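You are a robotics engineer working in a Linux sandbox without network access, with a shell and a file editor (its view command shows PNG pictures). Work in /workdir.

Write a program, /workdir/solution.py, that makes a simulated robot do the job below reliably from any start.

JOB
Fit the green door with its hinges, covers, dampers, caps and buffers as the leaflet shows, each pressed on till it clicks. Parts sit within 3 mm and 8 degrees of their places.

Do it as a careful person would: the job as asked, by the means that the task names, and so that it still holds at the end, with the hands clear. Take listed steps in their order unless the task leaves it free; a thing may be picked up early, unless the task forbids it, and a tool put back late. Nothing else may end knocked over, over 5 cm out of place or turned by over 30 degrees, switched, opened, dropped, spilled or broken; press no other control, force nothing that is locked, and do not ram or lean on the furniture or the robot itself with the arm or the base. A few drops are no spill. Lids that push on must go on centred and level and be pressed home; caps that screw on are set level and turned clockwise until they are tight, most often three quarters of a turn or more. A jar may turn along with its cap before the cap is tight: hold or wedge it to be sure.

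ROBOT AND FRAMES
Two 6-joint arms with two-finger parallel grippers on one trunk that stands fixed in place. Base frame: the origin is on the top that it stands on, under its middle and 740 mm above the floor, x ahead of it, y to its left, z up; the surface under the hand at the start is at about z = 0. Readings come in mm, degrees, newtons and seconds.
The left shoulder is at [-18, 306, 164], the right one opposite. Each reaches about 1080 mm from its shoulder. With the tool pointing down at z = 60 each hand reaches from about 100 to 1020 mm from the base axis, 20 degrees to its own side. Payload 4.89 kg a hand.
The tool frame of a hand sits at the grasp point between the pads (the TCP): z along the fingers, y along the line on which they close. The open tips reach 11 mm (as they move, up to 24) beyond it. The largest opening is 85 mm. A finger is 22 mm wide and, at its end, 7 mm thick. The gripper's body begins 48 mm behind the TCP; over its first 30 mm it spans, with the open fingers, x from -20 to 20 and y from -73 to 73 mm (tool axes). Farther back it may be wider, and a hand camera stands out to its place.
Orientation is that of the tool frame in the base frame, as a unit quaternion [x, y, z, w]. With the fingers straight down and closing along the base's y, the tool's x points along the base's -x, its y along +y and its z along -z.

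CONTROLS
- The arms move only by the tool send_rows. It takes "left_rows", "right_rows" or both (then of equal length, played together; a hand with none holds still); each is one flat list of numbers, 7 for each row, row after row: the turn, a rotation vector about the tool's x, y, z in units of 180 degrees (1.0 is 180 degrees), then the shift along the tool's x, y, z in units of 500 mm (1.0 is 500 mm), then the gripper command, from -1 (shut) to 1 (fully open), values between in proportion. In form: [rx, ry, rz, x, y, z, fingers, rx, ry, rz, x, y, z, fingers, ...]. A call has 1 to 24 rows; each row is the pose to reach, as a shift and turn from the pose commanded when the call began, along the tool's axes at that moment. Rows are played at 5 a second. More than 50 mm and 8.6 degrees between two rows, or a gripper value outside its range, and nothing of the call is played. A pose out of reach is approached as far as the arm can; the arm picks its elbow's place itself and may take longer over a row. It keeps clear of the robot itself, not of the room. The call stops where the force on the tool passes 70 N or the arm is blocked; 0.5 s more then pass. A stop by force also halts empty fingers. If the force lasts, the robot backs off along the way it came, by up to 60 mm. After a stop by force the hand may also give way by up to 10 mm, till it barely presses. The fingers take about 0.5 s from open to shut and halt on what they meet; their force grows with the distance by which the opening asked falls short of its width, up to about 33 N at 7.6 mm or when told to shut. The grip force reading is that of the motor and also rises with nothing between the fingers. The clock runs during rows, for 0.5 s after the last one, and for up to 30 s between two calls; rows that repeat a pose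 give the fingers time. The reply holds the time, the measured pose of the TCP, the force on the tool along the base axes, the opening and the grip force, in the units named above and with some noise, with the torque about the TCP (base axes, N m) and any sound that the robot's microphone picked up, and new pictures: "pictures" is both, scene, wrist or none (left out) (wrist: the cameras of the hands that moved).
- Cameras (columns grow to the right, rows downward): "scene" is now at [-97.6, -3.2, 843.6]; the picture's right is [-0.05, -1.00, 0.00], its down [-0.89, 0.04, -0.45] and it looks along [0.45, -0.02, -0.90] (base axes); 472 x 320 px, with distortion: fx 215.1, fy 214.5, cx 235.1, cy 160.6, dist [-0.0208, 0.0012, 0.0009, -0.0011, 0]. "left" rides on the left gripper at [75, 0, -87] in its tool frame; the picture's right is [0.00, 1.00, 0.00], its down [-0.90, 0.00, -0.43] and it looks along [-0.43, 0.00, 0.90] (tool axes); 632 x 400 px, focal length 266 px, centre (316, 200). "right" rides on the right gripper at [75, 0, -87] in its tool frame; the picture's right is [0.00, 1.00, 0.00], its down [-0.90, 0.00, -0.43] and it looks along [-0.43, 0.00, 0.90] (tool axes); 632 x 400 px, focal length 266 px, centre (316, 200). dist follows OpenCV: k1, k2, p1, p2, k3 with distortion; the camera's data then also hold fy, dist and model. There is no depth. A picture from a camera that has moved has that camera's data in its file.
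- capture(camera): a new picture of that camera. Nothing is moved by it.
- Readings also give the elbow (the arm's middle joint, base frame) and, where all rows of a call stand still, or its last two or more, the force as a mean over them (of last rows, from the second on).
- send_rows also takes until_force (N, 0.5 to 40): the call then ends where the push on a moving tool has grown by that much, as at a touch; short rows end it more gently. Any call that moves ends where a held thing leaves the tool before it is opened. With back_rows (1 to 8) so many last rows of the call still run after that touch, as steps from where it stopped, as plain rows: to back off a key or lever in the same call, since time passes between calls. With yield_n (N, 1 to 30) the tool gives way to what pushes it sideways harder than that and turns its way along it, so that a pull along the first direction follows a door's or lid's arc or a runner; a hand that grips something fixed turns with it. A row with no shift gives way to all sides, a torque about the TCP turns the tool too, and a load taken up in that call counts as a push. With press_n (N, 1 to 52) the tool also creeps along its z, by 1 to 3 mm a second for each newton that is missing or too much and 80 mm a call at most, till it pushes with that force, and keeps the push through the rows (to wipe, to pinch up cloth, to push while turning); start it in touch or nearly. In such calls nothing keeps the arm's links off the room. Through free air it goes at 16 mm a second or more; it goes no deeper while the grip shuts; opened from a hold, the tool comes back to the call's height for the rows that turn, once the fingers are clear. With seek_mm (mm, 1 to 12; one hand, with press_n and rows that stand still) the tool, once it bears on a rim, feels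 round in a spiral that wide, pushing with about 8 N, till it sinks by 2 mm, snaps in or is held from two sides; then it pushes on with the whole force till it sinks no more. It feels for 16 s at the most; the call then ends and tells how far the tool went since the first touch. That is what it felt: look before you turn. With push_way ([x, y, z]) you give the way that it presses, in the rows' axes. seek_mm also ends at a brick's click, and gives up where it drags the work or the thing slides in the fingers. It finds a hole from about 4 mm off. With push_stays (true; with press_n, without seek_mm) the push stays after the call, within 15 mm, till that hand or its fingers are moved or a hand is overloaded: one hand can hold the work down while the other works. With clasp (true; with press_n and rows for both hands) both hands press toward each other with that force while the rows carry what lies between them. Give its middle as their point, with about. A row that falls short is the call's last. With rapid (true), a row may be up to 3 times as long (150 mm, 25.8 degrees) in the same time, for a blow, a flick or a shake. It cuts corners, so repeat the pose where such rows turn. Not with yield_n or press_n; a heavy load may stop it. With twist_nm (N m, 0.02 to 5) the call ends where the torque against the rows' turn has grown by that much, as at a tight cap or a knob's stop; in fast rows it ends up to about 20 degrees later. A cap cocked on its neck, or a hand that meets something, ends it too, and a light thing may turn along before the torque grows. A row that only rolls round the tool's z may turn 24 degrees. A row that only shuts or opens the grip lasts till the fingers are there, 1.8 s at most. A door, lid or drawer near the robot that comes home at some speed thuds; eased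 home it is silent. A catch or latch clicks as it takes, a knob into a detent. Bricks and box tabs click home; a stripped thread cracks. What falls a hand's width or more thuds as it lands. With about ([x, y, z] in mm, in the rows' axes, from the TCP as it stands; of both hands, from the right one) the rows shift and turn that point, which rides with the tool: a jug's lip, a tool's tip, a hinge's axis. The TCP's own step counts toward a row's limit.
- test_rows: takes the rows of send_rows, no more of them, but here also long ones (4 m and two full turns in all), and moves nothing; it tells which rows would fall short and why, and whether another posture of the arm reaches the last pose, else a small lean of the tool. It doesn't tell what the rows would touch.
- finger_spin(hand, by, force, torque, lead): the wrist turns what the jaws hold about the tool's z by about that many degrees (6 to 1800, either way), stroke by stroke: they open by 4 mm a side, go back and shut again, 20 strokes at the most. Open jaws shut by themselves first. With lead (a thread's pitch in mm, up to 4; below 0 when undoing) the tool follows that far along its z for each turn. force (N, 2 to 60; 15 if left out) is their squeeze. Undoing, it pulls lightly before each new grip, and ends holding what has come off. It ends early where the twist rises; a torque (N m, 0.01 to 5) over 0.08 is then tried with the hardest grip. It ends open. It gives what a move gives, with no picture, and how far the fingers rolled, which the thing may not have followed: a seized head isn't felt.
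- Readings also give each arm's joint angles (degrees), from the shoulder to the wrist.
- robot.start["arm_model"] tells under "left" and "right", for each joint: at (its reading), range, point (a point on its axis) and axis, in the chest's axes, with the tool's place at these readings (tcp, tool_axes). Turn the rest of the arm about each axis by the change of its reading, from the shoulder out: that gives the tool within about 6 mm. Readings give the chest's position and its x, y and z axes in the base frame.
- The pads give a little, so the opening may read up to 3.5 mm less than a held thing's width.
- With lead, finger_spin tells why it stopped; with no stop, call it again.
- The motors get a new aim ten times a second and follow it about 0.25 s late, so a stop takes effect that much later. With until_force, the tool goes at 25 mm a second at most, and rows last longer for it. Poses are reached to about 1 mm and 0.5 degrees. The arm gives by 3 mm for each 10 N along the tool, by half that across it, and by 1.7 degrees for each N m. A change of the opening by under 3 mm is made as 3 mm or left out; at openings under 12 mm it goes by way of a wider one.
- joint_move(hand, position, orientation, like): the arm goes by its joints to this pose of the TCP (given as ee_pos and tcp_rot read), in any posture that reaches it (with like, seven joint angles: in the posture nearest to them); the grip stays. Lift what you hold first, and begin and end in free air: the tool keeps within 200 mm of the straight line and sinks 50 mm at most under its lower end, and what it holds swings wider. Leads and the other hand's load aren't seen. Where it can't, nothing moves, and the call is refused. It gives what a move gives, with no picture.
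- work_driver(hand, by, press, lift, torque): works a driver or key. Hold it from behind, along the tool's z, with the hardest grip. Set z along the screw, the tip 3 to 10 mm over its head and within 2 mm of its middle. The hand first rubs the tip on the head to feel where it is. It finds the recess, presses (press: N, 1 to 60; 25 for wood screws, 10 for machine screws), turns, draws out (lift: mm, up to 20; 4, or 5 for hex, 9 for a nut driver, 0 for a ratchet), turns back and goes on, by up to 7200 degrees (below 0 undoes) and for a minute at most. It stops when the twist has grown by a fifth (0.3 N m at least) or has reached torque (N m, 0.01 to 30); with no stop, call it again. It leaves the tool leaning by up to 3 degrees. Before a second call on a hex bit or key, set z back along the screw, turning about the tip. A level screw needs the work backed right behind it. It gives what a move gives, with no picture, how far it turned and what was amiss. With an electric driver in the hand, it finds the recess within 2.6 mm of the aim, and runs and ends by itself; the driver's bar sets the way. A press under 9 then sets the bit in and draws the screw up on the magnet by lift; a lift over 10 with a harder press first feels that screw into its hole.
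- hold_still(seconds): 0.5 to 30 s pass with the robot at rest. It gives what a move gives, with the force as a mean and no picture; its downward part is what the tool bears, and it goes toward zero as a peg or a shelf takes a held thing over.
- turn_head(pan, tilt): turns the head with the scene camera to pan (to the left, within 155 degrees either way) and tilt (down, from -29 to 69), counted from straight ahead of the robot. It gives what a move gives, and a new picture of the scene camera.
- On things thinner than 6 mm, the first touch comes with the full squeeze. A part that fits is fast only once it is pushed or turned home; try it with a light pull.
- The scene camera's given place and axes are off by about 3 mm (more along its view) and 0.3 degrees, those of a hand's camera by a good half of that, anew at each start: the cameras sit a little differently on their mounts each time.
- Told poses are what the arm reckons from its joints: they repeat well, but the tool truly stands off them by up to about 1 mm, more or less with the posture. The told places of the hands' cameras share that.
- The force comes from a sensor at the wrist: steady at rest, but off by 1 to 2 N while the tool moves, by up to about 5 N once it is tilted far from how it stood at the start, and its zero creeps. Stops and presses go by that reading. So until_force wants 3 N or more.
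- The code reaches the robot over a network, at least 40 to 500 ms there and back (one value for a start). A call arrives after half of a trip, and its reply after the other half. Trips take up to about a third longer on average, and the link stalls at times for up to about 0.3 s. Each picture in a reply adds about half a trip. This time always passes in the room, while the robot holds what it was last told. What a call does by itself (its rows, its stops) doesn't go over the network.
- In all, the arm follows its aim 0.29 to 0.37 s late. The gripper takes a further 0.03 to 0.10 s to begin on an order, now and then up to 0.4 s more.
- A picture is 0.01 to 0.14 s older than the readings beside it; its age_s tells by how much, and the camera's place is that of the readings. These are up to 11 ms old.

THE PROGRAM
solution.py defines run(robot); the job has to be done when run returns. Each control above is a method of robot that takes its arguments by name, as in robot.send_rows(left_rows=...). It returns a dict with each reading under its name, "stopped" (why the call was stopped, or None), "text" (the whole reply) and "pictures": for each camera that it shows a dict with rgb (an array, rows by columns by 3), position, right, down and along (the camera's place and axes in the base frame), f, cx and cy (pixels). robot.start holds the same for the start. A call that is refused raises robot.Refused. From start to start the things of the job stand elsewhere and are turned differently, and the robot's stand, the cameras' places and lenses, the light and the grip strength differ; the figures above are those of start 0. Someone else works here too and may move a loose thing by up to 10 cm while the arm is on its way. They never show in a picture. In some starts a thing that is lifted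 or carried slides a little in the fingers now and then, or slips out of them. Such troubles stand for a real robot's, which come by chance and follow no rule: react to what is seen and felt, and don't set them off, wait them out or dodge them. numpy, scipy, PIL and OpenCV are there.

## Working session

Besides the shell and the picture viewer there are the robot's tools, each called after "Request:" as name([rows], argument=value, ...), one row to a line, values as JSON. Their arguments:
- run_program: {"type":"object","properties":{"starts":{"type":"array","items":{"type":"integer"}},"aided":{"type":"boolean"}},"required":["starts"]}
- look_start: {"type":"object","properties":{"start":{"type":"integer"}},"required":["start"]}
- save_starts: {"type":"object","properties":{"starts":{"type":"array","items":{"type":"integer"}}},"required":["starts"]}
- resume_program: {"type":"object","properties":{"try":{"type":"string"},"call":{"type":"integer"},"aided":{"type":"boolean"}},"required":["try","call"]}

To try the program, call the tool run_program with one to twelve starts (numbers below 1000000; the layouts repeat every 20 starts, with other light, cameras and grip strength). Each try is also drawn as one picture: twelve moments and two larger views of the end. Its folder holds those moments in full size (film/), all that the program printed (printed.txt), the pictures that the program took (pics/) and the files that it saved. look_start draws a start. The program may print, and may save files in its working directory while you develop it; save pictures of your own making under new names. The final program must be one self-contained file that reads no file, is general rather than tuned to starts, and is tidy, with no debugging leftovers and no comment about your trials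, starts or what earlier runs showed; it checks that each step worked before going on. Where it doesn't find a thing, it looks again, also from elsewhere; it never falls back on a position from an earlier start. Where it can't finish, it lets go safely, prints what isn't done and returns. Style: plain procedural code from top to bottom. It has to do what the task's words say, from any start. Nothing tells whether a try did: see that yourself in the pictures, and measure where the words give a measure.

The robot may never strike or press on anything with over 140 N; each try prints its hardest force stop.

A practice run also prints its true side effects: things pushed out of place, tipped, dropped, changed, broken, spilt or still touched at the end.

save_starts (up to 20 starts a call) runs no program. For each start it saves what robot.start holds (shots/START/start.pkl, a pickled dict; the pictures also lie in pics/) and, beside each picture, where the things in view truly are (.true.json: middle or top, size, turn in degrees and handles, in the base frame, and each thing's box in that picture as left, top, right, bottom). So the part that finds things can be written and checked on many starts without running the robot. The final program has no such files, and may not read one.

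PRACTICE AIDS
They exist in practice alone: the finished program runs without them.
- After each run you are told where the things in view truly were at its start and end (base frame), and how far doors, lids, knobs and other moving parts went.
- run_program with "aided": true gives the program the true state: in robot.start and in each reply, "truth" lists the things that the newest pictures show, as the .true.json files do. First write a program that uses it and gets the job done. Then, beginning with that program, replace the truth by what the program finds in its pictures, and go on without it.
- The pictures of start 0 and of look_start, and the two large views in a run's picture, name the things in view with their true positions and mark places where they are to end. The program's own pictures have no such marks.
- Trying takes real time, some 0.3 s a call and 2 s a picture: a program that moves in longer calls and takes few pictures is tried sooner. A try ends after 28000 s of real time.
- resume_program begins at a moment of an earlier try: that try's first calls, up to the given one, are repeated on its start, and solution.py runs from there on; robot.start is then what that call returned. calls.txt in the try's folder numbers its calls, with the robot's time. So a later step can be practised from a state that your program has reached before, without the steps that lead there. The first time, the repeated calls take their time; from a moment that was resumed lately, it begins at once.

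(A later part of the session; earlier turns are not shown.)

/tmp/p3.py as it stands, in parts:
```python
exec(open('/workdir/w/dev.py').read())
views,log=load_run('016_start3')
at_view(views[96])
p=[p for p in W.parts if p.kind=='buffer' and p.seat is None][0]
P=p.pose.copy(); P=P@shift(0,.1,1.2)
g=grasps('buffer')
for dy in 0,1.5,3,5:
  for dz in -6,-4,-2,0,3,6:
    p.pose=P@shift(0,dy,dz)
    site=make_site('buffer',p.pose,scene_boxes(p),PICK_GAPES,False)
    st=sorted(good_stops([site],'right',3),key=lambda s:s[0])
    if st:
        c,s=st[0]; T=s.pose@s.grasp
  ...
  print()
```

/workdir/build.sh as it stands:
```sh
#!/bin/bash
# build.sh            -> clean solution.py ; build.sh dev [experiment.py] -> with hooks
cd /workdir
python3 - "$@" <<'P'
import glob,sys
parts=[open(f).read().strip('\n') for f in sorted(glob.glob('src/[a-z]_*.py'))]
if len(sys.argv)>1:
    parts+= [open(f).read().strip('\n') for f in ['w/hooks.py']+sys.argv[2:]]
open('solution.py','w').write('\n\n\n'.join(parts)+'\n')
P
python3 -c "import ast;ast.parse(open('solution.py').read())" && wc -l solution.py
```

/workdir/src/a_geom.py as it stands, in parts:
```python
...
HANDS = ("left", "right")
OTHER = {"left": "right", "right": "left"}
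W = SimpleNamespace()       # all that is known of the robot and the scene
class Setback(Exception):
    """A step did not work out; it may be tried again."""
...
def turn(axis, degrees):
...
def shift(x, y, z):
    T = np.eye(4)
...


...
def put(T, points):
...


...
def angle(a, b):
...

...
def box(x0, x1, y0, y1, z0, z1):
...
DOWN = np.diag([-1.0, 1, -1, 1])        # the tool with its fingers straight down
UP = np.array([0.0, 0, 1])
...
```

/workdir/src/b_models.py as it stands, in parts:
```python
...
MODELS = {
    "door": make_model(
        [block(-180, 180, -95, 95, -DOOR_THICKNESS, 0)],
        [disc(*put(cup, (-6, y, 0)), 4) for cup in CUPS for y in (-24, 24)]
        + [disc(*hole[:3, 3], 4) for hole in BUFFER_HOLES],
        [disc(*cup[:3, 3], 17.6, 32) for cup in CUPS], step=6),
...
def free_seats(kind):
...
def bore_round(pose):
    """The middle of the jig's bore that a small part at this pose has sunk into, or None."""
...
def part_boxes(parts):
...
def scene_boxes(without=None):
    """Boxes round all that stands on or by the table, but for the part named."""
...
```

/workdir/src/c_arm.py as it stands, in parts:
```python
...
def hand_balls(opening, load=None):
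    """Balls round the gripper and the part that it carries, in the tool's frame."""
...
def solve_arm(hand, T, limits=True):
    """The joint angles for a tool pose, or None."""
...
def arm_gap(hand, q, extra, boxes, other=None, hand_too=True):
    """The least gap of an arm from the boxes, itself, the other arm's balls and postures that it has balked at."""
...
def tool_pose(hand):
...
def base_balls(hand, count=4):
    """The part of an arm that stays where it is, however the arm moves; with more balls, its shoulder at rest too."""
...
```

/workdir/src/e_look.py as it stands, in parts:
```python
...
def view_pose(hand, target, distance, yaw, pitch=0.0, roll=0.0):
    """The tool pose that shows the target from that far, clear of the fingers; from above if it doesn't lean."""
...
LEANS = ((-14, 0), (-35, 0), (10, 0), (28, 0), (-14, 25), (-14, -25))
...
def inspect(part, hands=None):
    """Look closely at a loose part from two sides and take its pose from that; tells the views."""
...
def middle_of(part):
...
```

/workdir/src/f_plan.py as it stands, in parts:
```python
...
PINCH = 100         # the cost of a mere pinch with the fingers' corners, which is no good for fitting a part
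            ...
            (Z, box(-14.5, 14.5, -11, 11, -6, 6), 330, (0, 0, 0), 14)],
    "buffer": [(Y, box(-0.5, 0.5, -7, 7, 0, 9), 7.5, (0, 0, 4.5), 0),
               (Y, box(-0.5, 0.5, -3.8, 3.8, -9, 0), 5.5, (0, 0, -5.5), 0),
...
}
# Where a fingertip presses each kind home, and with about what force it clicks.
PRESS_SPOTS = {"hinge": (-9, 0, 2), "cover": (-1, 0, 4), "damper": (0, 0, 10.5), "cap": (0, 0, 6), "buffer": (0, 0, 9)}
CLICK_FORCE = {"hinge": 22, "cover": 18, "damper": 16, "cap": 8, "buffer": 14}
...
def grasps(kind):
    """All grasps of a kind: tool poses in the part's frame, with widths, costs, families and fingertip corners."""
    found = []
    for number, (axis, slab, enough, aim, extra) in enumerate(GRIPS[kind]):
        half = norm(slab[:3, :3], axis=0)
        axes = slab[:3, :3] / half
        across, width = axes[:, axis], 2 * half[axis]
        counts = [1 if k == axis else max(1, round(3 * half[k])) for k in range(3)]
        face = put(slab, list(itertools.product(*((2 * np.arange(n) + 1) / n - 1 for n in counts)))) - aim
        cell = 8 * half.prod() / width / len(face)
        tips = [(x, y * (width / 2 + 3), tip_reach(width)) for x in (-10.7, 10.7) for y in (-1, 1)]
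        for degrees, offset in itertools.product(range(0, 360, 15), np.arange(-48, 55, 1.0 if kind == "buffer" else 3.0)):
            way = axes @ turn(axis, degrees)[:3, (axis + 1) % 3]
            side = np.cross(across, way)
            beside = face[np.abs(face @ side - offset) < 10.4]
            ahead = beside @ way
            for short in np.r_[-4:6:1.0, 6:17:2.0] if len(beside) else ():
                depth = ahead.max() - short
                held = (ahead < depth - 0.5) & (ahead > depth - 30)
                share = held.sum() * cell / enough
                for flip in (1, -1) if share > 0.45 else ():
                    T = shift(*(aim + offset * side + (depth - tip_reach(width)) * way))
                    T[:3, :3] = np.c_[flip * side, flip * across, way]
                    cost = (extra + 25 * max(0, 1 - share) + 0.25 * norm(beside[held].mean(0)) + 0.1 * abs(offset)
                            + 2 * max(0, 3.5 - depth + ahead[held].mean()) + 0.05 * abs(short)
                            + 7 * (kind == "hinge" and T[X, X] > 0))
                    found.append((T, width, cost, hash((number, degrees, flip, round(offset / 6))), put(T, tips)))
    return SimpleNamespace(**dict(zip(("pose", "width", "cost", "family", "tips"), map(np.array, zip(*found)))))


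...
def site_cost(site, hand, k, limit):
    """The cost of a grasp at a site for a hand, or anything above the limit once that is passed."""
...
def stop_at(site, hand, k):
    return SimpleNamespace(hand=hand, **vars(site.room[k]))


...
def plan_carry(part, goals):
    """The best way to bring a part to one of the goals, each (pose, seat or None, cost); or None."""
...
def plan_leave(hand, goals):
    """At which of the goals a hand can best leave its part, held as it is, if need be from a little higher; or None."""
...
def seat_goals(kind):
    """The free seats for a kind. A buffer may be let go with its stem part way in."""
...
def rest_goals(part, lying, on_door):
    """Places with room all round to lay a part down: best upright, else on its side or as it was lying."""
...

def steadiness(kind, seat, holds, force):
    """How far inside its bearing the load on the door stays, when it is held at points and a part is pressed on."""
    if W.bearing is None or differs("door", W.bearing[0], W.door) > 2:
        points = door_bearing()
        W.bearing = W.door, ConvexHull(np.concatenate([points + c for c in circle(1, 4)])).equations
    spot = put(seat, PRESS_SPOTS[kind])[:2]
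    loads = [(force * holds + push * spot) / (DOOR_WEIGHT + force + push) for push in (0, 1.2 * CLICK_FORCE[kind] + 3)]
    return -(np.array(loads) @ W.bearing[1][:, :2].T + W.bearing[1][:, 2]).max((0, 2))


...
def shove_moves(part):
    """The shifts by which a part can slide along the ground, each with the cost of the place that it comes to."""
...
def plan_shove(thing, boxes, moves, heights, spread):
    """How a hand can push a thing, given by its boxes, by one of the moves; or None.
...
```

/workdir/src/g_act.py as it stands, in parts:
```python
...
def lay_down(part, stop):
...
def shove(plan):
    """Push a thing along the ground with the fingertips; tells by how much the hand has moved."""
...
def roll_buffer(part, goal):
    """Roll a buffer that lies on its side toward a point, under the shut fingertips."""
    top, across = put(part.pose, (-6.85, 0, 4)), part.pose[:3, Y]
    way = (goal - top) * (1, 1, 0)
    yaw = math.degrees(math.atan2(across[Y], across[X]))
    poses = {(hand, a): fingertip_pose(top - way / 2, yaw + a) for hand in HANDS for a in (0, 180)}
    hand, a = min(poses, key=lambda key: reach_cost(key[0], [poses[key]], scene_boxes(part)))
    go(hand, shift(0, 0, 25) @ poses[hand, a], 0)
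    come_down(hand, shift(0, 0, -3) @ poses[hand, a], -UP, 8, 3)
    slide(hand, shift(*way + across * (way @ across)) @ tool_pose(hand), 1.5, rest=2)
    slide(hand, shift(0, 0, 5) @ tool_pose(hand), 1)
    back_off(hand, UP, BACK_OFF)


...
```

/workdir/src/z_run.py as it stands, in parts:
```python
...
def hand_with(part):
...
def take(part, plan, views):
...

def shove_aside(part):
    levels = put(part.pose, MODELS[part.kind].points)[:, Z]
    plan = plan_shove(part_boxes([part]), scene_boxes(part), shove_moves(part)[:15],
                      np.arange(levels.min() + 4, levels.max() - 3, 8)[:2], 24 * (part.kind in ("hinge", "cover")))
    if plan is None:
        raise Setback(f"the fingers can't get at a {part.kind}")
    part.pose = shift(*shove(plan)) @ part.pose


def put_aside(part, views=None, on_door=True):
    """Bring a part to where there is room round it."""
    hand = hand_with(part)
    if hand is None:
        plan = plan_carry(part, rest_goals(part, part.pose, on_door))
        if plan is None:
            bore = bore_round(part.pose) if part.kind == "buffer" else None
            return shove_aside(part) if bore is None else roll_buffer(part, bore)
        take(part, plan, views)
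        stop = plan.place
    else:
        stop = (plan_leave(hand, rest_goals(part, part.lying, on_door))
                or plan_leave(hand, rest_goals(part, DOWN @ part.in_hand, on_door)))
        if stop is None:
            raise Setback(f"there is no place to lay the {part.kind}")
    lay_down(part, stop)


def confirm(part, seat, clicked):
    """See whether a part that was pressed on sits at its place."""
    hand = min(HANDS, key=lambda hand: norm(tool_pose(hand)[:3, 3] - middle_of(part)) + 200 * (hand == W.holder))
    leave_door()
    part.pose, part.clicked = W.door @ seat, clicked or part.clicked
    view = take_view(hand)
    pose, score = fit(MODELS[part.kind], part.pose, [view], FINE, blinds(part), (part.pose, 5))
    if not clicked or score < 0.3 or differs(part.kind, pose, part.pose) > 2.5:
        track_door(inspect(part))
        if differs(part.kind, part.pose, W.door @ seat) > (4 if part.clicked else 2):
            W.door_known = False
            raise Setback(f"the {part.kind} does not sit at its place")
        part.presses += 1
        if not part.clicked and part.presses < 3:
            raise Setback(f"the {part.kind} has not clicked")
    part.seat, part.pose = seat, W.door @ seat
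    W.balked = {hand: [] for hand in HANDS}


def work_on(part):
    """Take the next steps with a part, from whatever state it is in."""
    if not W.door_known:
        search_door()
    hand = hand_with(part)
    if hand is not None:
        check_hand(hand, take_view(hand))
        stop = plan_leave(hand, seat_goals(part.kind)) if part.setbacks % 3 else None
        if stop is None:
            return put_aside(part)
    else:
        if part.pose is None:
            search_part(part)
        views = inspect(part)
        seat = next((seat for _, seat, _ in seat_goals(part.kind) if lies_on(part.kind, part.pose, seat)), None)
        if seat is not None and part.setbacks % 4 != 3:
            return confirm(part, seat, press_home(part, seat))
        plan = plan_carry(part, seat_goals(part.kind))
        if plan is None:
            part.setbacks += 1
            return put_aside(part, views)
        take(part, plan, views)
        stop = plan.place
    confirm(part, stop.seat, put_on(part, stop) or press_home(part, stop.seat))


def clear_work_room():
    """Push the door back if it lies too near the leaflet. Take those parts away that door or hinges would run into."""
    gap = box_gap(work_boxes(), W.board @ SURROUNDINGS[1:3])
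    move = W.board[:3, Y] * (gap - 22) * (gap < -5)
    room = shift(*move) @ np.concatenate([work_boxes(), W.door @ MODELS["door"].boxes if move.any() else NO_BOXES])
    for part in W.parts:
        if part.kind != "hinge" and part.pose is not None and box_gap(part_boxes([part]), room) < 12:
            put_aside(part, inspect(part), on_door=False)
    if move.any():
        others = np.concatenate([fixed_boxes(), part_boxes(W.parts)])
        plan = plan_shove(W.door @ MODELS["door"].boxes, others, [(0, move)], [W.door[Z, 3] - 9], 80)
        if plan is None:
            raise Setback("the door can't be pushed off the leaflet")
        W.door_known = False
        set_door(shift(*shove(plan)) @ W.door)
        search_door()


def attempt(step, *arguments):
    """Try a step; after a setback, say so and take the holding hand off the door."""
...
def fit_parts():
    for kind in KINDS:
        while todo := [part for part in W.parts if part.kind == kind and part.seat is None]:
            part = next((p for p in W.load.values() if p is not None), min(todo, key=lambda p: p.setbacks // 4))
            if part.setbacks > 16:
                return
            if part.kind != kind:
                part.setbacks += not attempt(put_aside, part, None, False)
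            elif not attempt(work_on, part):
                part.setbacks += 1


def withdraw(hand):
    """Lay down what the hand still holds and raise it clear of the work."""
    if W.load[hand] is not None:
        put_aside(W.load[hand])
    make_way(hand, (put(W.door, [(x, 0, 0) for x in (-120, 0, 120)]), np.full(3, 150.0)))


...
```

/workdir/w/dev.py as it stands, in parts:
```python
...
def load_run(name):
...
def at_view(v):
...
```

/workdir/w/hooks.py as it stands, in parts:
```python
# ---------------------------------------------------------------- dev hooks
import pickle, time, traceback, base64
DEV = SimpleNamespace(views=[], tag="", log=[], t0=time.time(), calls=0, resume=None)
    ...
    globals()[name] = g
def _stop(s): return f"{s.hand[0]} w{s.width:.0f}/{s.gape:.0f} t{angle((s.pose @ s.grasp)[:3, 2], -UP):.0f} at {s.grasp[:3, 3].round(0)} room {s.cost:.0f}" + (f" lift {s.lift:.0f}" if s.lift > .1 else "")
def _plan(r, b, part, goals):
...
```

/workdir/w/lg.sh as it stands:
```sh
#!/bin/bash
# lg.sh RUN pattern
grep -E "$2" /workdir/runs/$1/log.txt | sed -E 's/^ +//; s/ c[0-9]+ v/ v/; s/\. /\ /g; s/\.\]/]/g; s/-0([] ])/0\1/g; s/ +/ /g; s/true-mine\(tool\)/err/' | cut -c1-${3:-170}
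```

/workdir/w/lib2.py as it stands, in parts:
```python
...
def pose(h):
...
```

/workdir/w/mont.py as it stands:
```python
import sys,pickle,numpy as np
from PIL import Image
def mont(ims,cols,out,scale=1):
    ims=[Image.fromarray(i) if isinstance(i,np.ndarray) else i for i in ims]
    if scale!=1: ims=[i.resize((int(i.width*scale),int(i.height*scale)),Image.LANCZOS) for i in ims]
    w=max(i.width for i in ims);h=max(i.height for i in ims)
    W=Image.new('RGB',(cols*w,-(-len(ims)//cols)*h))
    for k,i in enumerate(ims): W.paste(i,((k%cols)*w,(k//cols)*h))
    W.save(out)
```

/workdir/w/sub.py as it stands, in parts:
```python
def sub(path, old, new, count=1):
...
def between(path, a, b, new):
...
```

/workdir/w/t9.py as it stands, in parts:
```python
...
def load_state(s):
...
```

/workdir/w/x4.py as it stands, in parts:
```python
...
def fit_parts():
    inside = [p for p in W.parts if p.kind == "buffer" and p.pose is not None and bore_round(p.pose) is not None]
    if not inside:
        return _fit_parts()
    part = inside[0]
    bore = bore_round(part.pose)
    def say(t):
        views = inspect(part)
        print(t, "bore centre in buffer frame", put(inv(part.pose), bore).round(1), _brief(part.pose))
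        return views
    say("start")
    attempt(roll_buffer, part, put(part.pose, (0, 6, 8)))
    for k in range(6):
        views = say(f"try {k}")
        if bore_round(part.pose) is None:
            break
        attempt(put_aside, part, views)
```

View /tmp/o.png

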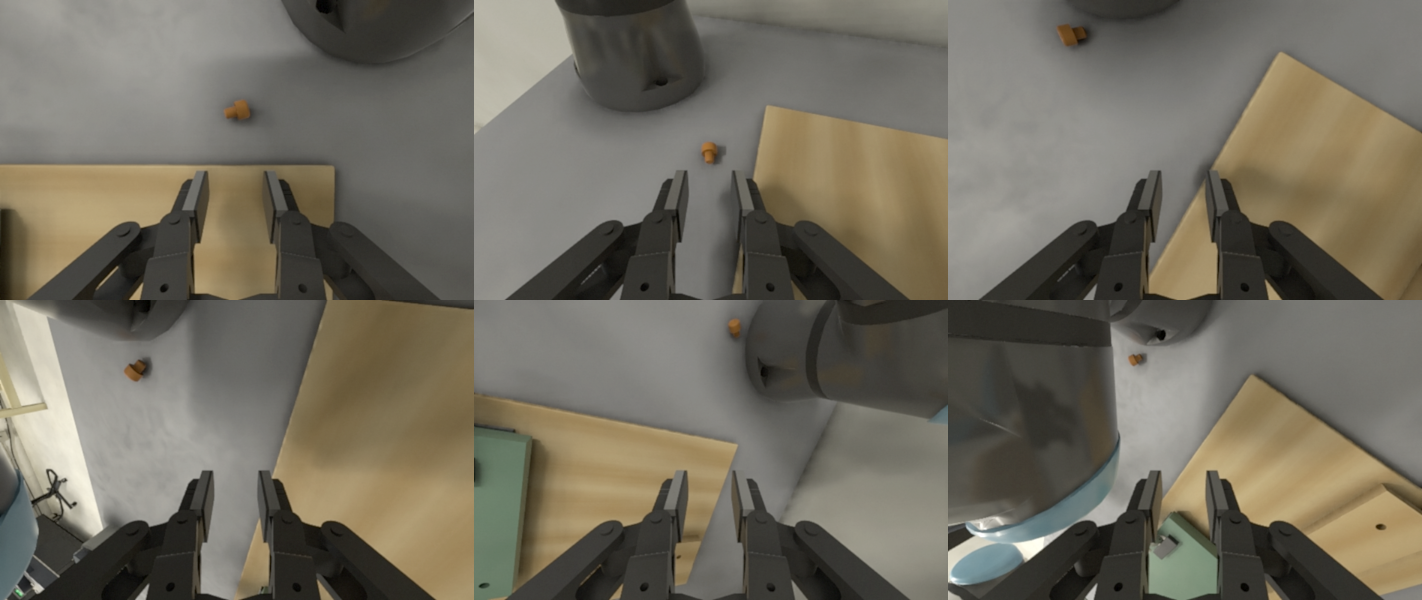

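```bash
cd /workdir && sed -n '400,409p' runs/018_start0/calls.txt | cut -c1-330; w/lg.sh 018_start0 "cover|search" 200 | head -8; cat > /tmp/p5.py <<'E'
exec(open('/workdir/w/dev.py').read())
views,log=load_run('018_start0')
for v in views:
    t=[(o.get('centre')) for o in (v.truth or []) if 'cover' in o['name']]
    if v.tag=='cover' and v.time<420: print(v.number,v.time,t)
at_view(views[95]); p=[p for p in W.parts if p.kind=='buffer' and p.seat is None and p.pose[1,3]>0][0]
print(p.pose.round(2))
at_view(views[94]); print(inv(views[94].tool)@p.pose)
for n in 94,95: print([o for o in views[n].truth if 'buffer' in o['name']])
E
python3 /tmp/p5.py
```

```text
400 704.8 s capture
401 707.4 s send_rows
402 708.5 s send_rows
403 709.7 s send_rows
404 710.8 s send_rows
405 712.7 s send_rows
406 714.3 s send_rows
407 715.6 s send_rows
408 717.5 s send_rows
409 719.5 s send_rows
== cover c124 t217 setbacks 0
[224 v37] inspect cover r [315.4 -403.8 11.8][54.8 -6.2 4.4] moved 1.3 m0.64
[224 v37] plan_carry cover to seat c22 r w69/85 t10 at [ 1 0 16] room 0 -> r w69/81 t15 at [ 1 0 16] room 0 [ 268 -152] cpu 1
[281 v42] confirm cover DONE clicked True
== cover c158 t281 setbacks 0
Setback: a cover is not where it was thought to be.
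== cover c162 t288 setbacks 1
[305 v48] search_part [278.3 291.8 13.2][134.5 1 0.1]
36 221.4 [[273.0, 358.0, 13.0], [315.0, -403.0, 12.0]]
37 223.7 [[273.0, 358.0, 13.0], [315.0, -403.0, 12.0]]
38 228.1 [[273.0, 358.0, 13.0], [315.0, -403.0, 12.0]]
39 243.1 [[273.0, 358.0, 13.0], [268.0, -153.0, 85.0]]
40 244.7 [[273.0, 358.0, 13.0], [326.0, -153.0, 121.0]]
41 246.1 [[273.0, 358.0, 13.0], [268.0, -152.0, 65.0]]
42 281.4 [[273.0, 358.0, 13.0], [266.0, -151.0, 39.0]]
43 284.9 [[273.0, 358.0, 13.0], [266.0, -151.0, 39.0]]
44 287.5 [[278.0, 292.0, 13.0], [266.0, -151.0, 39.0]]
45 290.9 [[278.0, 292.0, 13.0], [266.0, -151.0, 39.0]]
46 293.7 [[278.0, 292.0, 13.0], [266.0, -151.0, 39.0]]
47 296.8 [[278.0, 292.0, 13.0], [266.0, -151.0, 39.0]]
48 304.8 [[278.0, 292.0, 13.0], [266.0, -151.0, 39.0]]
49 307.4 [[278.0, 292.0, 13.0], [266.0, -151.0, 39.0]]
50 310.7 [[278.0, 292.0, 13.0], [266.0, -151.0, 39.0]]
51 316.7 [[278.0, 292.0, 13.0]]
52 319.8 [[278.0, 292.0, 13.0]]
53 328.4 [[278.0, 292.0, 13.0]]
54 342.8 [[271.0, 78.0, 85.0], [266.0, -151.0, 39.0]]
55 344.4 [[213.0, 79.0, 135.0], [266.0, -151.0, 39.0]]
56 345.9 [[273.0, 78.0, 64.0]]
57 367.5 [[272.0, 78.0, 39.0], [266.0, -152.0, 39.0]]
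[[  0.    -0.96  -0.28 174.21]
 [ -0.    -0.28   0.96 315.3 ]
 [ -1.     0.    -0.     6.82]
 [  0.     0.     0.     1.  ]]
[[-0.87 -0.    0.5  -5.2 ]
 [-0.   -1.   -0.01 -0.53]
 [ 0.5  -0.01  0.87 74.82]
 [ 0.    0.    0.    1.  ]]
[{'name': 'door buffer', 'centre': [174.0, 315.0, 7.0], 'size': [14.0, 14.0, 18.0], 'yaw': 23.0, 'tilt': 93, 'foot_top_z': [-2.0, 17.0]}]
[{'name': 'door buffer', 'centre': [73.0, 324.0, 7.0], 'size': [14.0, 14.0, 18.0], 'yaw': 166.0, 'tilt': 69, 'foot_top_z': [-6.0, 19.0]}]
```

```bash
cd /workdir && w/lg.sh 018_start1 "==|Setback|plan_carry|DONE|shove" 190
```

```text
== hinge c42 t78 setbacks 0
[99 v21] plan_carry hinge to seat c2 l w16/36 t3 at [31 0 33] room 0 -> l w16/28 t0 at [31 0 33] room 0 [245 193] cpu 3
[187 v27] confirm hinge DONE clicked True
== hinge c86 t187 setbacks 0
[194 v29] plan_carry hinge to seat c9 r w16/36 t4 at [31 0 32] room 0 -> r w16/28 t0 at [31 0 32] room 0 [383 9] cpu 0
[293 v35] confirm hinge DONE clicked True
== cover c139 t293 setbacks 0
[301 v37] plan_carry cover to seat c105 l w69/85 t25 at [-2 0 16] room 0 -> l w69/81 t15 at [-2 0 16] room 0 [237 189] cpu 3
Setback: the fingers met something on the way to the cover.
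== cover c152 t326 setbacks 1
[336 v42] plan_carry cover to seat c105 l w69/85 t25 at [-2 0 16] room 0 -> l w69/81 t15 at [-2 0 16] room 0 [237 189] cpu 2
Setback: the fingers met something on the way to the cover.
== cover c168 t367 setbacks 2
[377 v47] plan_carry cover to seat c122 l w23/30 t12 at [ 0 -31 24] room 22 -> l w23/35 t15 at [ 0 -31 24] room 0 [237 189] cpu 3
[496 v56] confirm cover DONE clicked True
== cover c237 t496 setbacks 0
[504 v58] plan_carry cover to seat c41 r w69/85 t12 at [-1 0 16] room 0 -> r w69/81 t15 at [-1 0 16] room 0 [373 1] cpu 0
[620 v65] confirm cover DONE clicked True
== damper c291 t620 setbacks 0
[629 v67] plan_carry damper to seat c4 l w23/43 t0 at [0 0 19] room 0 -> l w23/35 t0 at [0 0 19] room 0 [275 214] cpu 1
[709 v72] confirm damper DONE clicked True
== damper c336 t709 setbacks 0
[716 v74] plan_carry damper to seat c8 r w23/43 t0 at [0 0 19] room 0 -> r w23/35 t0 at [0 0 19] room 0 [408 25] cpu 0
[788 v79] confirm damper DONE clicked True
== cap c379 t788 setbacks 0
[794 v81] plan_carry cap to seat NONE cpu 4
[794 v81] plan_carry cap ASIDE c57 l w30/50 t45 at [ 0 -9 20] room 1 -> l w30/42 t45 at [ 0 -9 20] room 0 [237 23] cpu 1
== cap c403 t840 setbacks 1
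[850 v85] plan_carry cap to seat c5 r w22/42 t0 at [0 0 20] room 0 -> r w22/34 t0 at [0 0 20] room 0 [434 46] cpu 0
[925 v90] confirm cap DONE clicked True
== cap c449 t925 setbacks 0
[935 v92] plan_carry cap to seat c19 l w22/42 t0 at [0 0 20] room 0 -> l w22/34 t0 at [0 0 20] room 0 [302 233] cpu 0
[1026 v99] confirm cap DONE clicked True
== buffer c499 t1026 setbacks 0
[1034 v101] plan_carry buffer to seat c75 r w8/28 t0 at [-20 0 -14] room 0 -> l w14/26 t0 at [0 0 24] room 0 lift 3 [ 286 -113] HANDOVER cpu 10
[1162 v111] confirm buffer DONE clicked True
== buffer c560 t1162 setbacks 0
[1176 v113] plan_carry buffer to seat c57 r w14/34 t60 at [-17 0 23] room 0 -> r w14/26 t30 at [-17 0 23] room 1 lift 5 [104 145] cpu 7
Setback: the buffer has slipped from the fingers.
== buffer c593 t1247 setbacks 1
[1296 v121] plan_carry buffer to seat c59 r w8/28 t0 at [-21 0 -15] room 0 -> l w14/26 t15 at [-2 0 26] room 0 lift 3 [103 146] HANDOVER cpu 7
Setback: the buffer has not clicked.
== buffer c672 t1439 setbacks 2
[1486 v134] confirm buffer DONE clicked True
```

```bash
cd /workdir && w/lg.sh 018_start1 "." 200 | awk '/== cover c139/{f=1} /== cover c237/{f=0} f' | head -40; echo ...; w/lg.sh 018_start1 "." 200 | awk '/== buffer c560/{f=1} f'
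```

```text
== cover c139 t293 setbacks 0
[301 v37] inspect cover r [160.2 -274.1 10.5][147.7 9.2 -7.9] moved 1.7 m0.69
[301 v37] plan_carry cover to seat c105 l w69/85 t25 at [-2 0 16] room 0 -> l w69/81 t15 at [-2 0 16] room 0 [237 189] cpu 3
[317 v39] inspect cover l [161.3 -274.5 10.5][147.6 9.7 -8] moved 1.2 m0.76
<c151> SHORT left at [ 80 37 93 141 114 45] gap 1 goal [ 79 39 93 144 113 44] other [100 -25 120 95 90 -93]
[325 v40] come_down l short 32.7
Setback: the fingers met something on the way to the cover.
== cover c152 t326 setbacks 1
[336 v42] inspect cover r [160.4 -274 10.5][147.7 9.2 -7.9] moved 1.1 m0.66
[336 v42] plan_carry cover to seat c105 l w69/85 t25 at [-2 0 16] room 0 -> l w69/81 t15 at [-2 0 16] room 0 [237 189] cpu 2
[350 v44] inspect cover l [161.2 -274.4 10.6][147.8 10.2 -8] moved 1.2 m0.76
<c167> SHORT left at [ 80 37 93 142 114 -135] gap 0 goal [ 79 39 93 144 113 -136] other [100 -25 120 95 90 -93]
[366 v45] come_down l short 32.4
Setback: the fingers met something on the way to the cover.
== cover c168 t367 setbacks 2
[377 v47] inspect cover r [160.5 -274.1 10.5][147.7 9.7 -8] moved 0.8 m0.69
[377 v47] plan_carry cover to seat c122 l w23/30 t12 at [ 0 -31 24] room 22 -> l w23/35 t15 at [ 0 -31 24] room 0 [237 189] cpu 3
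[392 v49] inspect cover l [161.2 -274.4 10.5][147.7 9.7 -8] moved 0.8 m0.70
[406 v50] come_down l short -0.2
[408 v50] close_on o23.2 f[-1 0 0]
[422 v51] check_hand 0.66 o22.7 d[0.1 0.6 -1.9][0 0 -1.9] err [ 1 -0.4 -1.3]
[422 v51] track_door 0.82 d[1 1.1 0][0.4 0 0]
[422 v51] plan_leave l w23/35 t17 at [ 0 -33 24] room 0
[422 v51] hold_door None
[426 v53] check_hand 0.76 o22.7 d[-0.4 -0.1 -0.2][0 0 -0.1] err [ 0.7 -0.2 -2.2]
[426 v53] track_door 0.81 d[-0.1 -0.5 0][0 0 0]
[437 v53] come_down l short 2.3
[452 v53] press 0.4->-1.9 f[-4 6 33] clicks 0
[461 v53] come_down l short 1.1
[474 v53] press -0.7->-2.1 f[-7 2 34] clicks 0
[484 v53] come_down l short 0.4
[496 v56] inspect cover l [240.9 189.6 37.5][34.8 -0.3 0.1] moved 3.5 m0.83
[496 v56] track_door 0.78 d[0.8 2.9 0][0 0 0]
[496 v56] confirm cover DONE clicked True
...
== buffer c560 t1162 setbacks 0
[1176 v113] inspect buffer r [196.5 -274.2 15.8][-143.6 90 180] moved 2.9 m0.74
[1176 v113] plan_carry buffer to seat c57 r w14/34 t60 at [-17 0 23] room 0 -> r w14/26 t30 at [-17 0 23] room 1 lift 5 [104 145] cpu 7
[1201 v114] come_down r short 0.4
[1203 v114] close_on o12.9 f[ 3 -2 0]
[1215 v115] check_hand 0.49 o12.9 d[0.5 0.4 1][0 0 0] err [ 0.2 0.2 -0.6]
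[1215 v115] track_door 0.78 d[-0.6 -0.8 0][-0.1 0 0]
[1238 v115] come_down l short 4.5
[1240 v115] hold_door (([160.4, 0.3, 0.4]), ([-5., 4., 25]))
<c591> stopped in row 11 (right hand): the held thing left the tool; the commanded pose is now the measured one | 
<c591> heard thud
Setback: the buffer has slipped from the fingers.
== buffer c593 t1247 setbacks 1
[1288 v119] search_part [215.7 -168.6 14.1][30.9 84 174]
[1296 v121] inspect buffer r [215.2 -164.8 15.8][-148.2 90 0] moved 5.7 m0.64
[1296 v121] plan_carry buffer to seat c59 r w8/28 t0 at [-21 0 -15] room 0 -> l w14/26 t15 at [-2 0 26] room 0 lift 3 [103 146] HANDOVER cpu 7
[1314 v122] come_down r short 0.6
[1316 v122] close_on o7.6 f[0 0 0]
[1332 v124] check_hand 0.48x2 o7.6 d[-1.2 -0.3 -1.2][0 0 0] err [ 0.8 -0.3 -0.3]
[1342 v124] come_down l short 0.5
[1344 v124] close_on o12.9 f[1 0 4]
[1360 v125] check_hand 0.61 o13.2 d[0.2 0.3 -0.2][0 0 0] err [-0.4 0.5 -0.8]
[1360 v125] track_door 0.70 d[0.7 0.6 0][0.2 0 0]
[1378 v125] come_down r short 3.4
[1380 v125] hold_door (([159.9, 0 , -0.8]), ([-5., -5., 28]))
[1383 v127] check_hand 0.62 o13.2 d[0 0 0][0 0 0] err [-0.6 0.7 -0.3]
[1383 v127] track_door 0.72 d[-0.2 0.1 0][0 0 0]
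[1393 v127] come_down l short 4.3
<c649> stopped in row 3 (left hand): it sank and bears again, or is held from two sides; the commanded pose is now the measured one | time_s: 1401.4 left_ee_pos: [103.6, 148.9, 61.5] left_tcp_rot: [-0
[1401 v127] feel_in moved [-0.7 1.1 -6.6]
[1412 v128] come_down l short 3.4
[1425 v128] press 1.4->0.1 f[-2 3 28] clicks 0
[1439 v131] inspect buffer l [104.5 145.5 34.9][-99.3 4.5 3.6] moved 2.0 m0.71
[1439 v131] track_door 0.66 d[-0.4 0.4 0][0.2 0 0]
Setback: the buffer has not clicked.
== buffer c672 t1439 setbacks 2
[1446 v133] inspect buffer l [104.3 145.6 34.6][-99.3 4.2 2.5] moved 0.5 m0.69
[1454 v133] come_down r short 3.5
[1456 v133] hold_door (([160.1, -0.1, -0.6]), ([-6., -4., 25]))
[1465 v133] come_down l short 3.5
[1478 v133] press 1.5->-0.2 f[-4 4 28] clicks 1
[1486 v134] confirm buffer DONE clicked True
All parts are fitted.
dev: sim 1490.2 real 2819 cpu 126 views 135
```

```bash
cd /workdir && cat > /tmp/p6.py <<'E'
exec(open('/workdir/w/dev.py').read())
views,log=load_run('018_start0')
at_view(views[-1])
def brief(s): return f"{s.hand[0]}w{s.width:.0f}t{angle((s.pose@s.grasp)[:3,2],-UP):.0f}"
p=[p for p in W.parts if p.kind=='buffer' and p.seat is None][0]
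boxes=scene_boxes()
def nviews(hand,target,distance,leans=LEANS):
    extra=hand_balls(28); n=0
    for yaw, lean, farther in itertools.product(range(0, 360, 20), leans, (1, 1.3)):
        q=solve_arm(hand,view_pose(hand,target,distance*farther,yaw,*lean))
        n+= q is not None and arm_gap(hand,q,extra,boxes,base_balls(OTHER[hand]))>14
    return n
for x,y in (73,324),(73,-324),(120,330),(150,400),(160,480),(0,300),(30,200),(60,100),(70,0),(-30,150):
    t=np.array([x,y,7.])
    print((x,y),[(h[0],[nviews(h,t,d) for d in (120,170,240)],nviews(h,t,130,((-55,0),(50,0),(-14,45),(-14,-45)))) for h in HANDS],end=' ')
    p.pose=shift(x,y,6.85)@turn(Z,76)@turn(Y,90)
    t0=time.time()
    pl=plan_carry(p,rest_goals(p,p.pose,True))
    print(pl and (round(pl.cost),brief(pl.pick),brief(pl.place)),round(time.time()-t0))
E
python3 /tmp/p6.py
```

```text
(73, 324) [('l', [np.int64(0), np.int64(12), np.int64(13)], np.int64(10)), ('r', [np.int64(0), np.int64(23), np.int64(56)], np.int64(4))] None 7
(73, -324) [('l', [np.int64(4), np.int64(27), np.int64(56)], np.int64(5)), ('r', [np.int64(0), np.int64(21), np.int64(59)], np.int64(13))] None 6
(120, 330) [('l', [np.int64(1), np.int64(19), np.int64(31)], np.int64(16)), ('r', [np.int64(8), np.int64(42), np.int64(68)], np.int64(13))] None 6
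(150, 400) [('l', [np.int64(0), np.int64(12), np.int64(38)], np.int64(10)), ('r', [np.int64(2), np.int64(20), np.int64(43)], np.int64(6))] None 6
(160, 480) [('l', [np.int64(1), np.int64(13), np.int64(26)], np.int64(5)), ('r', [np.int64(3), np.int64(14), np.int64(22)], np.int64(4))] None 6
(0, 300) [('l', [np.int64(0), np.int64(8), np.int64(10)], np.int64(7)), ('r', [np.int64(3), np.int64(26), np.int64(49)], np.int64(4))] (37, 'lw14t45', 'lw14t45') 2
(30, 200) [('l', [np.int64(13), np.int64(27), np.int64(20)], np.int64(19)), ('r', [np.int64(56), np.int64(93), np.int64(110)], np.int64(23))] (78, 'rw14t0', 'rw14t0') 1
(60, 100) [('l', [np.int64(14), np.int64(30), np.int64(43)], np.int64(7)), ('r', [np.int64(31), np.int64(86), np.int64(118)], np.int64(14))] (14, 'lw14t0', 'lw14t0') 1
(70, 0) [('l', [np.int64(5), np.int64(24), np.int64(69)], np.int64(2)), ('r', [np.int64(6), np.int64(26), np.int64(89)], np.int64(3))] (42, 'lw18t45', 'lw18t45') 2
(-30, 150) [('l', [np.int64(16), np.int64(16), np.int64(13)], np.int64(15)), ('r', [np.int64(29), np.int64(62), np.int64(68)], np.int64(17))] (23, 'lw14t15', 'lw14t15') 1
```

```bash
cd /workdir && cat > /tmp/e.py <<'E'
exec(open('/workdir/w/sub.py').read())
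between('src/f_plan.py','    "buffer": [(Y, box(-0.5','}\n# Where a fingertip','''    "buffer": [(Y, box(-0.5, 0.5, -7, 7, 0.5, 7.5), 5.2, (0, 0, 4.5), 0),
               (Y, box(-0.5, 0.5, -3.8, 3.8, -7.5, -1), 3.2, (0, 0, -5.5), 0),
               (Z, box(-3, 3, -3, 3, -9, 9), 30, (0, 0, 0), 6),
               (Y, box(-4, -3, -6.8, 6.8, 2, 6), 1.5, (-3.5, 0, 4), PINCH)],
''')
sub('src/f_plan.py','''    found = []
    for number''','''    found, margin = [], 1.2 if kind == "buffer" else 0.5
    for number''')
sub('src/f_plan.py','offset) < 10.4]','offset) < 10.9 - margin]')
sub('src/f_plan.py','(ahead < depth - 0.5)','(ahead < depth - margin)')
sub('src/e_look.py','leans, (1, 1.3)):','leans, (1, 1.3, 1.8)):')
sub('src/g_act.py','tool_pose(hand), 1.5, rest=2)','tool_pose(hand), 1.5, rest=2, press_n=5)')
E
python3 /tmp/e.py; python3 /tmp/p3.py; cat > /tmp/p7.py <<'E'
exec(open('/workdir/w/t9.py').read().split("if __name__")[0])
for s in map(int,sys.argv[1:]):
    load_state(s); print('--',s,end=' ')
    for p in W.parts:
        if p.kind!='buffer': p.seat=free_seats(p.kind)[0]; p.pose=W.door@p.seat
    for p in [p for p in W.parts if p.kind=='buffer']:
        t=time.time(); pl=plan_carry(p,seat_goals('buffer'))
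        if pl is None:
            pl=plan_carry(p,rest_goals(p,p.pose,True)); print('ASIDE',end=' '); seat=free_seats('buffer')[0]
        else: seat=pl.place.seat
        print(middle_of(p).round(), pl and f"c{pl.cost:.0f} {brief(pl.pick)}{pl.pick.grasp[:3,3].round()}{'>' if pl.meeting is None else '=H='}{brief(pl.place)} {time.time()-t:.0f}s",end='; ',flush=True)
        p.seat=seat; p.pose=W.door@seat
    print()
E
(python3 /tmp/p7.py 0 1 2 3 4 > /tmp/a.txt & python3 /tmp/p7.py 8 10 12 16 17 > /tmp/b.txt; wait); cat /tmp/a.txt /tmp/b.txt
```

```text
0,-6: c133 w14 t30 low[-1.1  0.   1.9] | 0,-4: c146 w14 t30 low[-0.1  0.   7.8] | 0,-2: c134 w14 t30 low[-0.7  0.   4.7] | 0,0: c138 w14 t30 low[-0.7  0.   4.7] | 0 3 none | 0 6 none | 
1.5,-6: c151 w14 t45 low[-1.1  0.   5.9] | 1.5,-4: c144 w14 t45 low[-1.1  0.   4.5] | 1.5,-2: c148 w14 t45 low[-1.1  0.   3. ] | 1.5 0 none | 1.5 3 none | 1.5 6 none | 
3 -6 none | 3 -4 none | 3 -2 none | 3 0 none | 3 3 none | 3 6 none | 
5 -6 none | 5 -4 none | 5 -2 none | 5 0 none | 5 3 none | 5 6 none | 
-- 0 [174. 316.   5.] c134 rw8t4[-24.   0. -10.]=H=lw14t0L3 12s; [ 477. -396.   16.] c62 rw8t2[-20.   0. -14.]=H=lw14t0L3 10s; 
-- 1 [237. 350.  15.] c66 rw8t3[-21.   0. -14.]=H=lw14t0L3 6s; [ 195. -273.   16.] c87 lw8t13[-22.   0. -10.]=H=rw14t15L3 6s; 
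-- 2 [503. -79.  17.] c46 rw8t2[-20.   0. -14.]=H=lw14t0L3 11s; ASIDE [381. 431.  15.] c18 lw18t4[-21.  -5.   0.]>lw18t0 11s; 
-- 3 ASIDE [ 417. -170.   19.] c142 rw14t27[-28.   0.   9.]>rw14t30 3s; [266. 317.  14.] c64 rw8t3[-22.   0. -14.]=H=lw14t0L3 1s; 
-- 4 [ 251. -188.   17.] c54 rw8t2[-20.   0. -14.]=H=lw14t2L3 7s; ASIDE [524. 446.   6.] c52 lw18t3[-21.  -9.   0.]>lw18t0 4s; 
-- 8 ASIDE [158. 208.   9.] c107 rw18t19[-23.  -1.   0.]>rw18t0 4s; [ 170. -184.   15.] c41 lw14t51[-11.   0.  23.]>lw14t15L5 0s; 
-- 10 [166. 292.  16.] c121 rw8t1[-20.   0. -14.]=H=lw14t2L3 7s; ASIDE [ 422. -348.   17.] c39 rw18t1[-20.  -8.   0.]>rw18t2 5s; 
-- 12 [237. 406.  16.] c68 rw8t2[-20.   0. -14.]=H=lw14t0L3 15s; [ 282. -164.   16.] c58 lw8t8[-20.   0. -14.]=H=rw14t0L3 14s; 
-- 16 [298. 375.  16.] c66 rw8t3[-20.   0. -14.]=H=lw14t2L3 9s; [505.   3.  16.] c56 rw8t10[-20.   0. -14.]=H=lw14t2L3 4s; 
-- 17 [ 298. -361.   16.] c65 rw8t12[-20.   0. -19.]=H=lw14t15L3 10s; [289. 356.  16.] c74 rw8t0[-20.   0. -14.]=H=lw14t2L3 6s; 
```

```bash
cd /workdir && cat > /tmp/e.py <<'E'
exec(open('/workdir/w/sub.py').read())
sub('src/f_plan.py','SimpleNamespace(hand=hand, **vars(site.room[k]))','SimpleNamespace(hand=hand, effort=site_cost(site, hand, k, np.inf), **vars(site.room[k]))')
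sub('src/f_plan.py','def steadiness(','''def plan_next(part):
    """Plan to carry a part to its seat or else aside, also if it is much better got at for that; or None."""
    plan = plan_carry(part, seat_goals(part.kind))
    if plan is not None and (plan.pick.effort < 50 or part.setbacks > 8):
        return plan
    aside = plan_carry(part, rest_goals(part, part.pose, True))
    return aside if plan is None or (aside is not None and aside.pick.effort < plan.pick.effort - 35) else plan


def steadiness(''')
between('src/z_run.py','def shove_aside(part):','def confirm(','''def shove_aside(part):
    bore = bore_round(part.pose)
    if part.kind == "buffer" and bore is not None:
        return roll_buffer(part, bore)
    levels = put(part.pose, MODELS[part.kind].points)[:, Z]
    plan = plan_shove(part_boxes([part]), scene_boxes(part), shove_moves(part)[:15],
                      np.arange(levels.min() + 4, levels.max() - 3, 8)[:2], 24 * (part.kind in ("hinge", "cover")))
    if plan is None:
        raise Setback(f"the fingers can't get at a {part.kind}")
    part.pose = shift(*shove(plan)) @ part.pose


def move_aside(part, plan, views):
    """Bring a part to where there is room round it; with no plan to carry it, push it."""
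    if plan is None:
        return shove_aside(part)
    take(part, plan, views)
    lay_down(part, plan.place)


def put_down(part, on_door=True):
    """Lay down a part that is in a hand."""
    hand = hand_with(part)
    stop = (plan_leave(hand, rest_goals(part, part.lying, on_door))
            or plan_leave(hand, rest_goals(part, DOWN @ part.in_hand, on_door)))
    if stop is None:
        raise Setback(f"there is no place to lay the {part.kind}")
    lay_down(part, stop)


''')
sub('src/z_run.py','''        if stop is None:
            return put_aside(part)
''','''        if stop is None:
            return put_down(part)
''')
sub('src/z_run.py','''        plan = plan_carry(part, seat_goals(part.kind))
        if plan is None:
            part.setbacks += 1
            return put_aside(part, views)
''','''        plan = plan_next(part)
        if plan is None or plan.place.seat is None:
            part.setbacks += 1
            return move_aside(part, plan, views)
''')
sub('src/z_run.py','''            put_aside(part, inspect(part), on_door=False)
''','''            views = inspect(part)
            move_aside(part, plan_carry(part, rest_goals(part, part.pose, False)), views)
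''')
sub('src/z_run.py','attempt(put_aside, part, None, False)','attempt(put_down, part, False)')
sub('src/z_run.py','put_aside(W.load[hand])','put_down(W.load[hand])')
sub('w/hooks.py','room {s.cost:.0f}"','room {s.cost:.0f} e{getattr(s, \'effort\', 0):.0f}"')
sub('w/x4.py','attempt(put_aside, part, views)','attempt(move_aside, part, plan_carry(part, rest_goals(part, part.pose, True)), views)')
sub('w/hooks.py','import pickle, time','import warnings; warnings.simplefilter("ignore")\nimport pickle, time')
E
python3 /tmp/e.py; grep -n put_aside src/*.py; cat > /tmp/p7.py <<'E'
exec(open('/workdir/w/t9.py').read().split("if __name__")[0])
for s in map(int,sys.argv[1:]):
    load_state(s); print('--',s,end=' ')
    for p in W.parts:
        t=time.time(); pl=plan_next(p)
        seat=pl.place.seat if pl and pl.place.seat is not None else None
        if pl is None or seat is None or pl.pick.effort>35: print(p.kind,'ASIDE'*(seat is None),middle_of(p).round(), pl and f"c{pl.cost:.0f} e{pl.pick.effort:.0f} {brief(pl.pick)}{'>' if pl.meeting is None else '=H='}{brief(pl.place)} {time.time()-t:.0f}s",end='; ',flush=True)
        p.seat=free_seats(p.kind)[0] if seat is None else seat; p.pose=W.door@p.seat
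    print()
E
(python3 /tmp/p7.py 0 1 2 3 4 > /tmp/a.txt & python3 /tmp/p7.py 8 10 12 16 17 > /tmp/b.txt; wait); cat /tmp/a.txt /tmp/b.txt
```

```text
-- 0 buffer  [174. 316.   5.] c134 e75 rw8t4=H=lw14t0L3 13s; 
-- 1 cover  [ 161. -275.   10.] c109 e87 lw69t29>lw69t15 3s; cap ASIDE [184. 409.  15.] c58 e20 lw30t47>lw30t45 3s; 
-- 2 hinge ASIDE [194. 416.  16.] c183 e19 lw20t34>lw20t34 5s; buffer ASIDE [381. 431.  15.] c19 e4 lw18t4>lw18t0 12s; 
-- 3 buffer ASIDE [ 417. -170.   19.] c142 e30 rw14t27>rw14t30 4s; 
-- 4 buffer ASIDE [524. 446.   6.] c52 e26 lw18t3>lw18t0 4s; 
-- 8 cover ASIDE [223. 477.  11.] None; damper ASIDE [ 146. -253.   20.] c122 e74 lw23t1>lw23t1 6s; cap ASIDE [172. 390.  15.] None; buffer ASIDE [158. 208.   9.] c106 e87 rw18t19>rw18t0 4s; 
-- 10 buffer  [166. 292.  16.] c121 e72 rw8t1=H=lw14t2L3 8s; buffer ASIDE [ 422. -348.   17.] c39 e22 rw18t1>rw18t0 5s; 
-- 12 cap ASIDE [ 230. -300.   17.] c25 e8 rw22t14>rw22t0 4s; 
-- 16 cap ASIDE [365. 501.  11.] c31 e1 lw30t5>lw30t30 3s; 
-- 17 hinge  [192. 262.  15.] c94 e78 rw16t32>rw16t2 3s; 
```

```bash
cd /workdir && ./build.sh dev w/x4.py
```

```text
2501 solution.py
```

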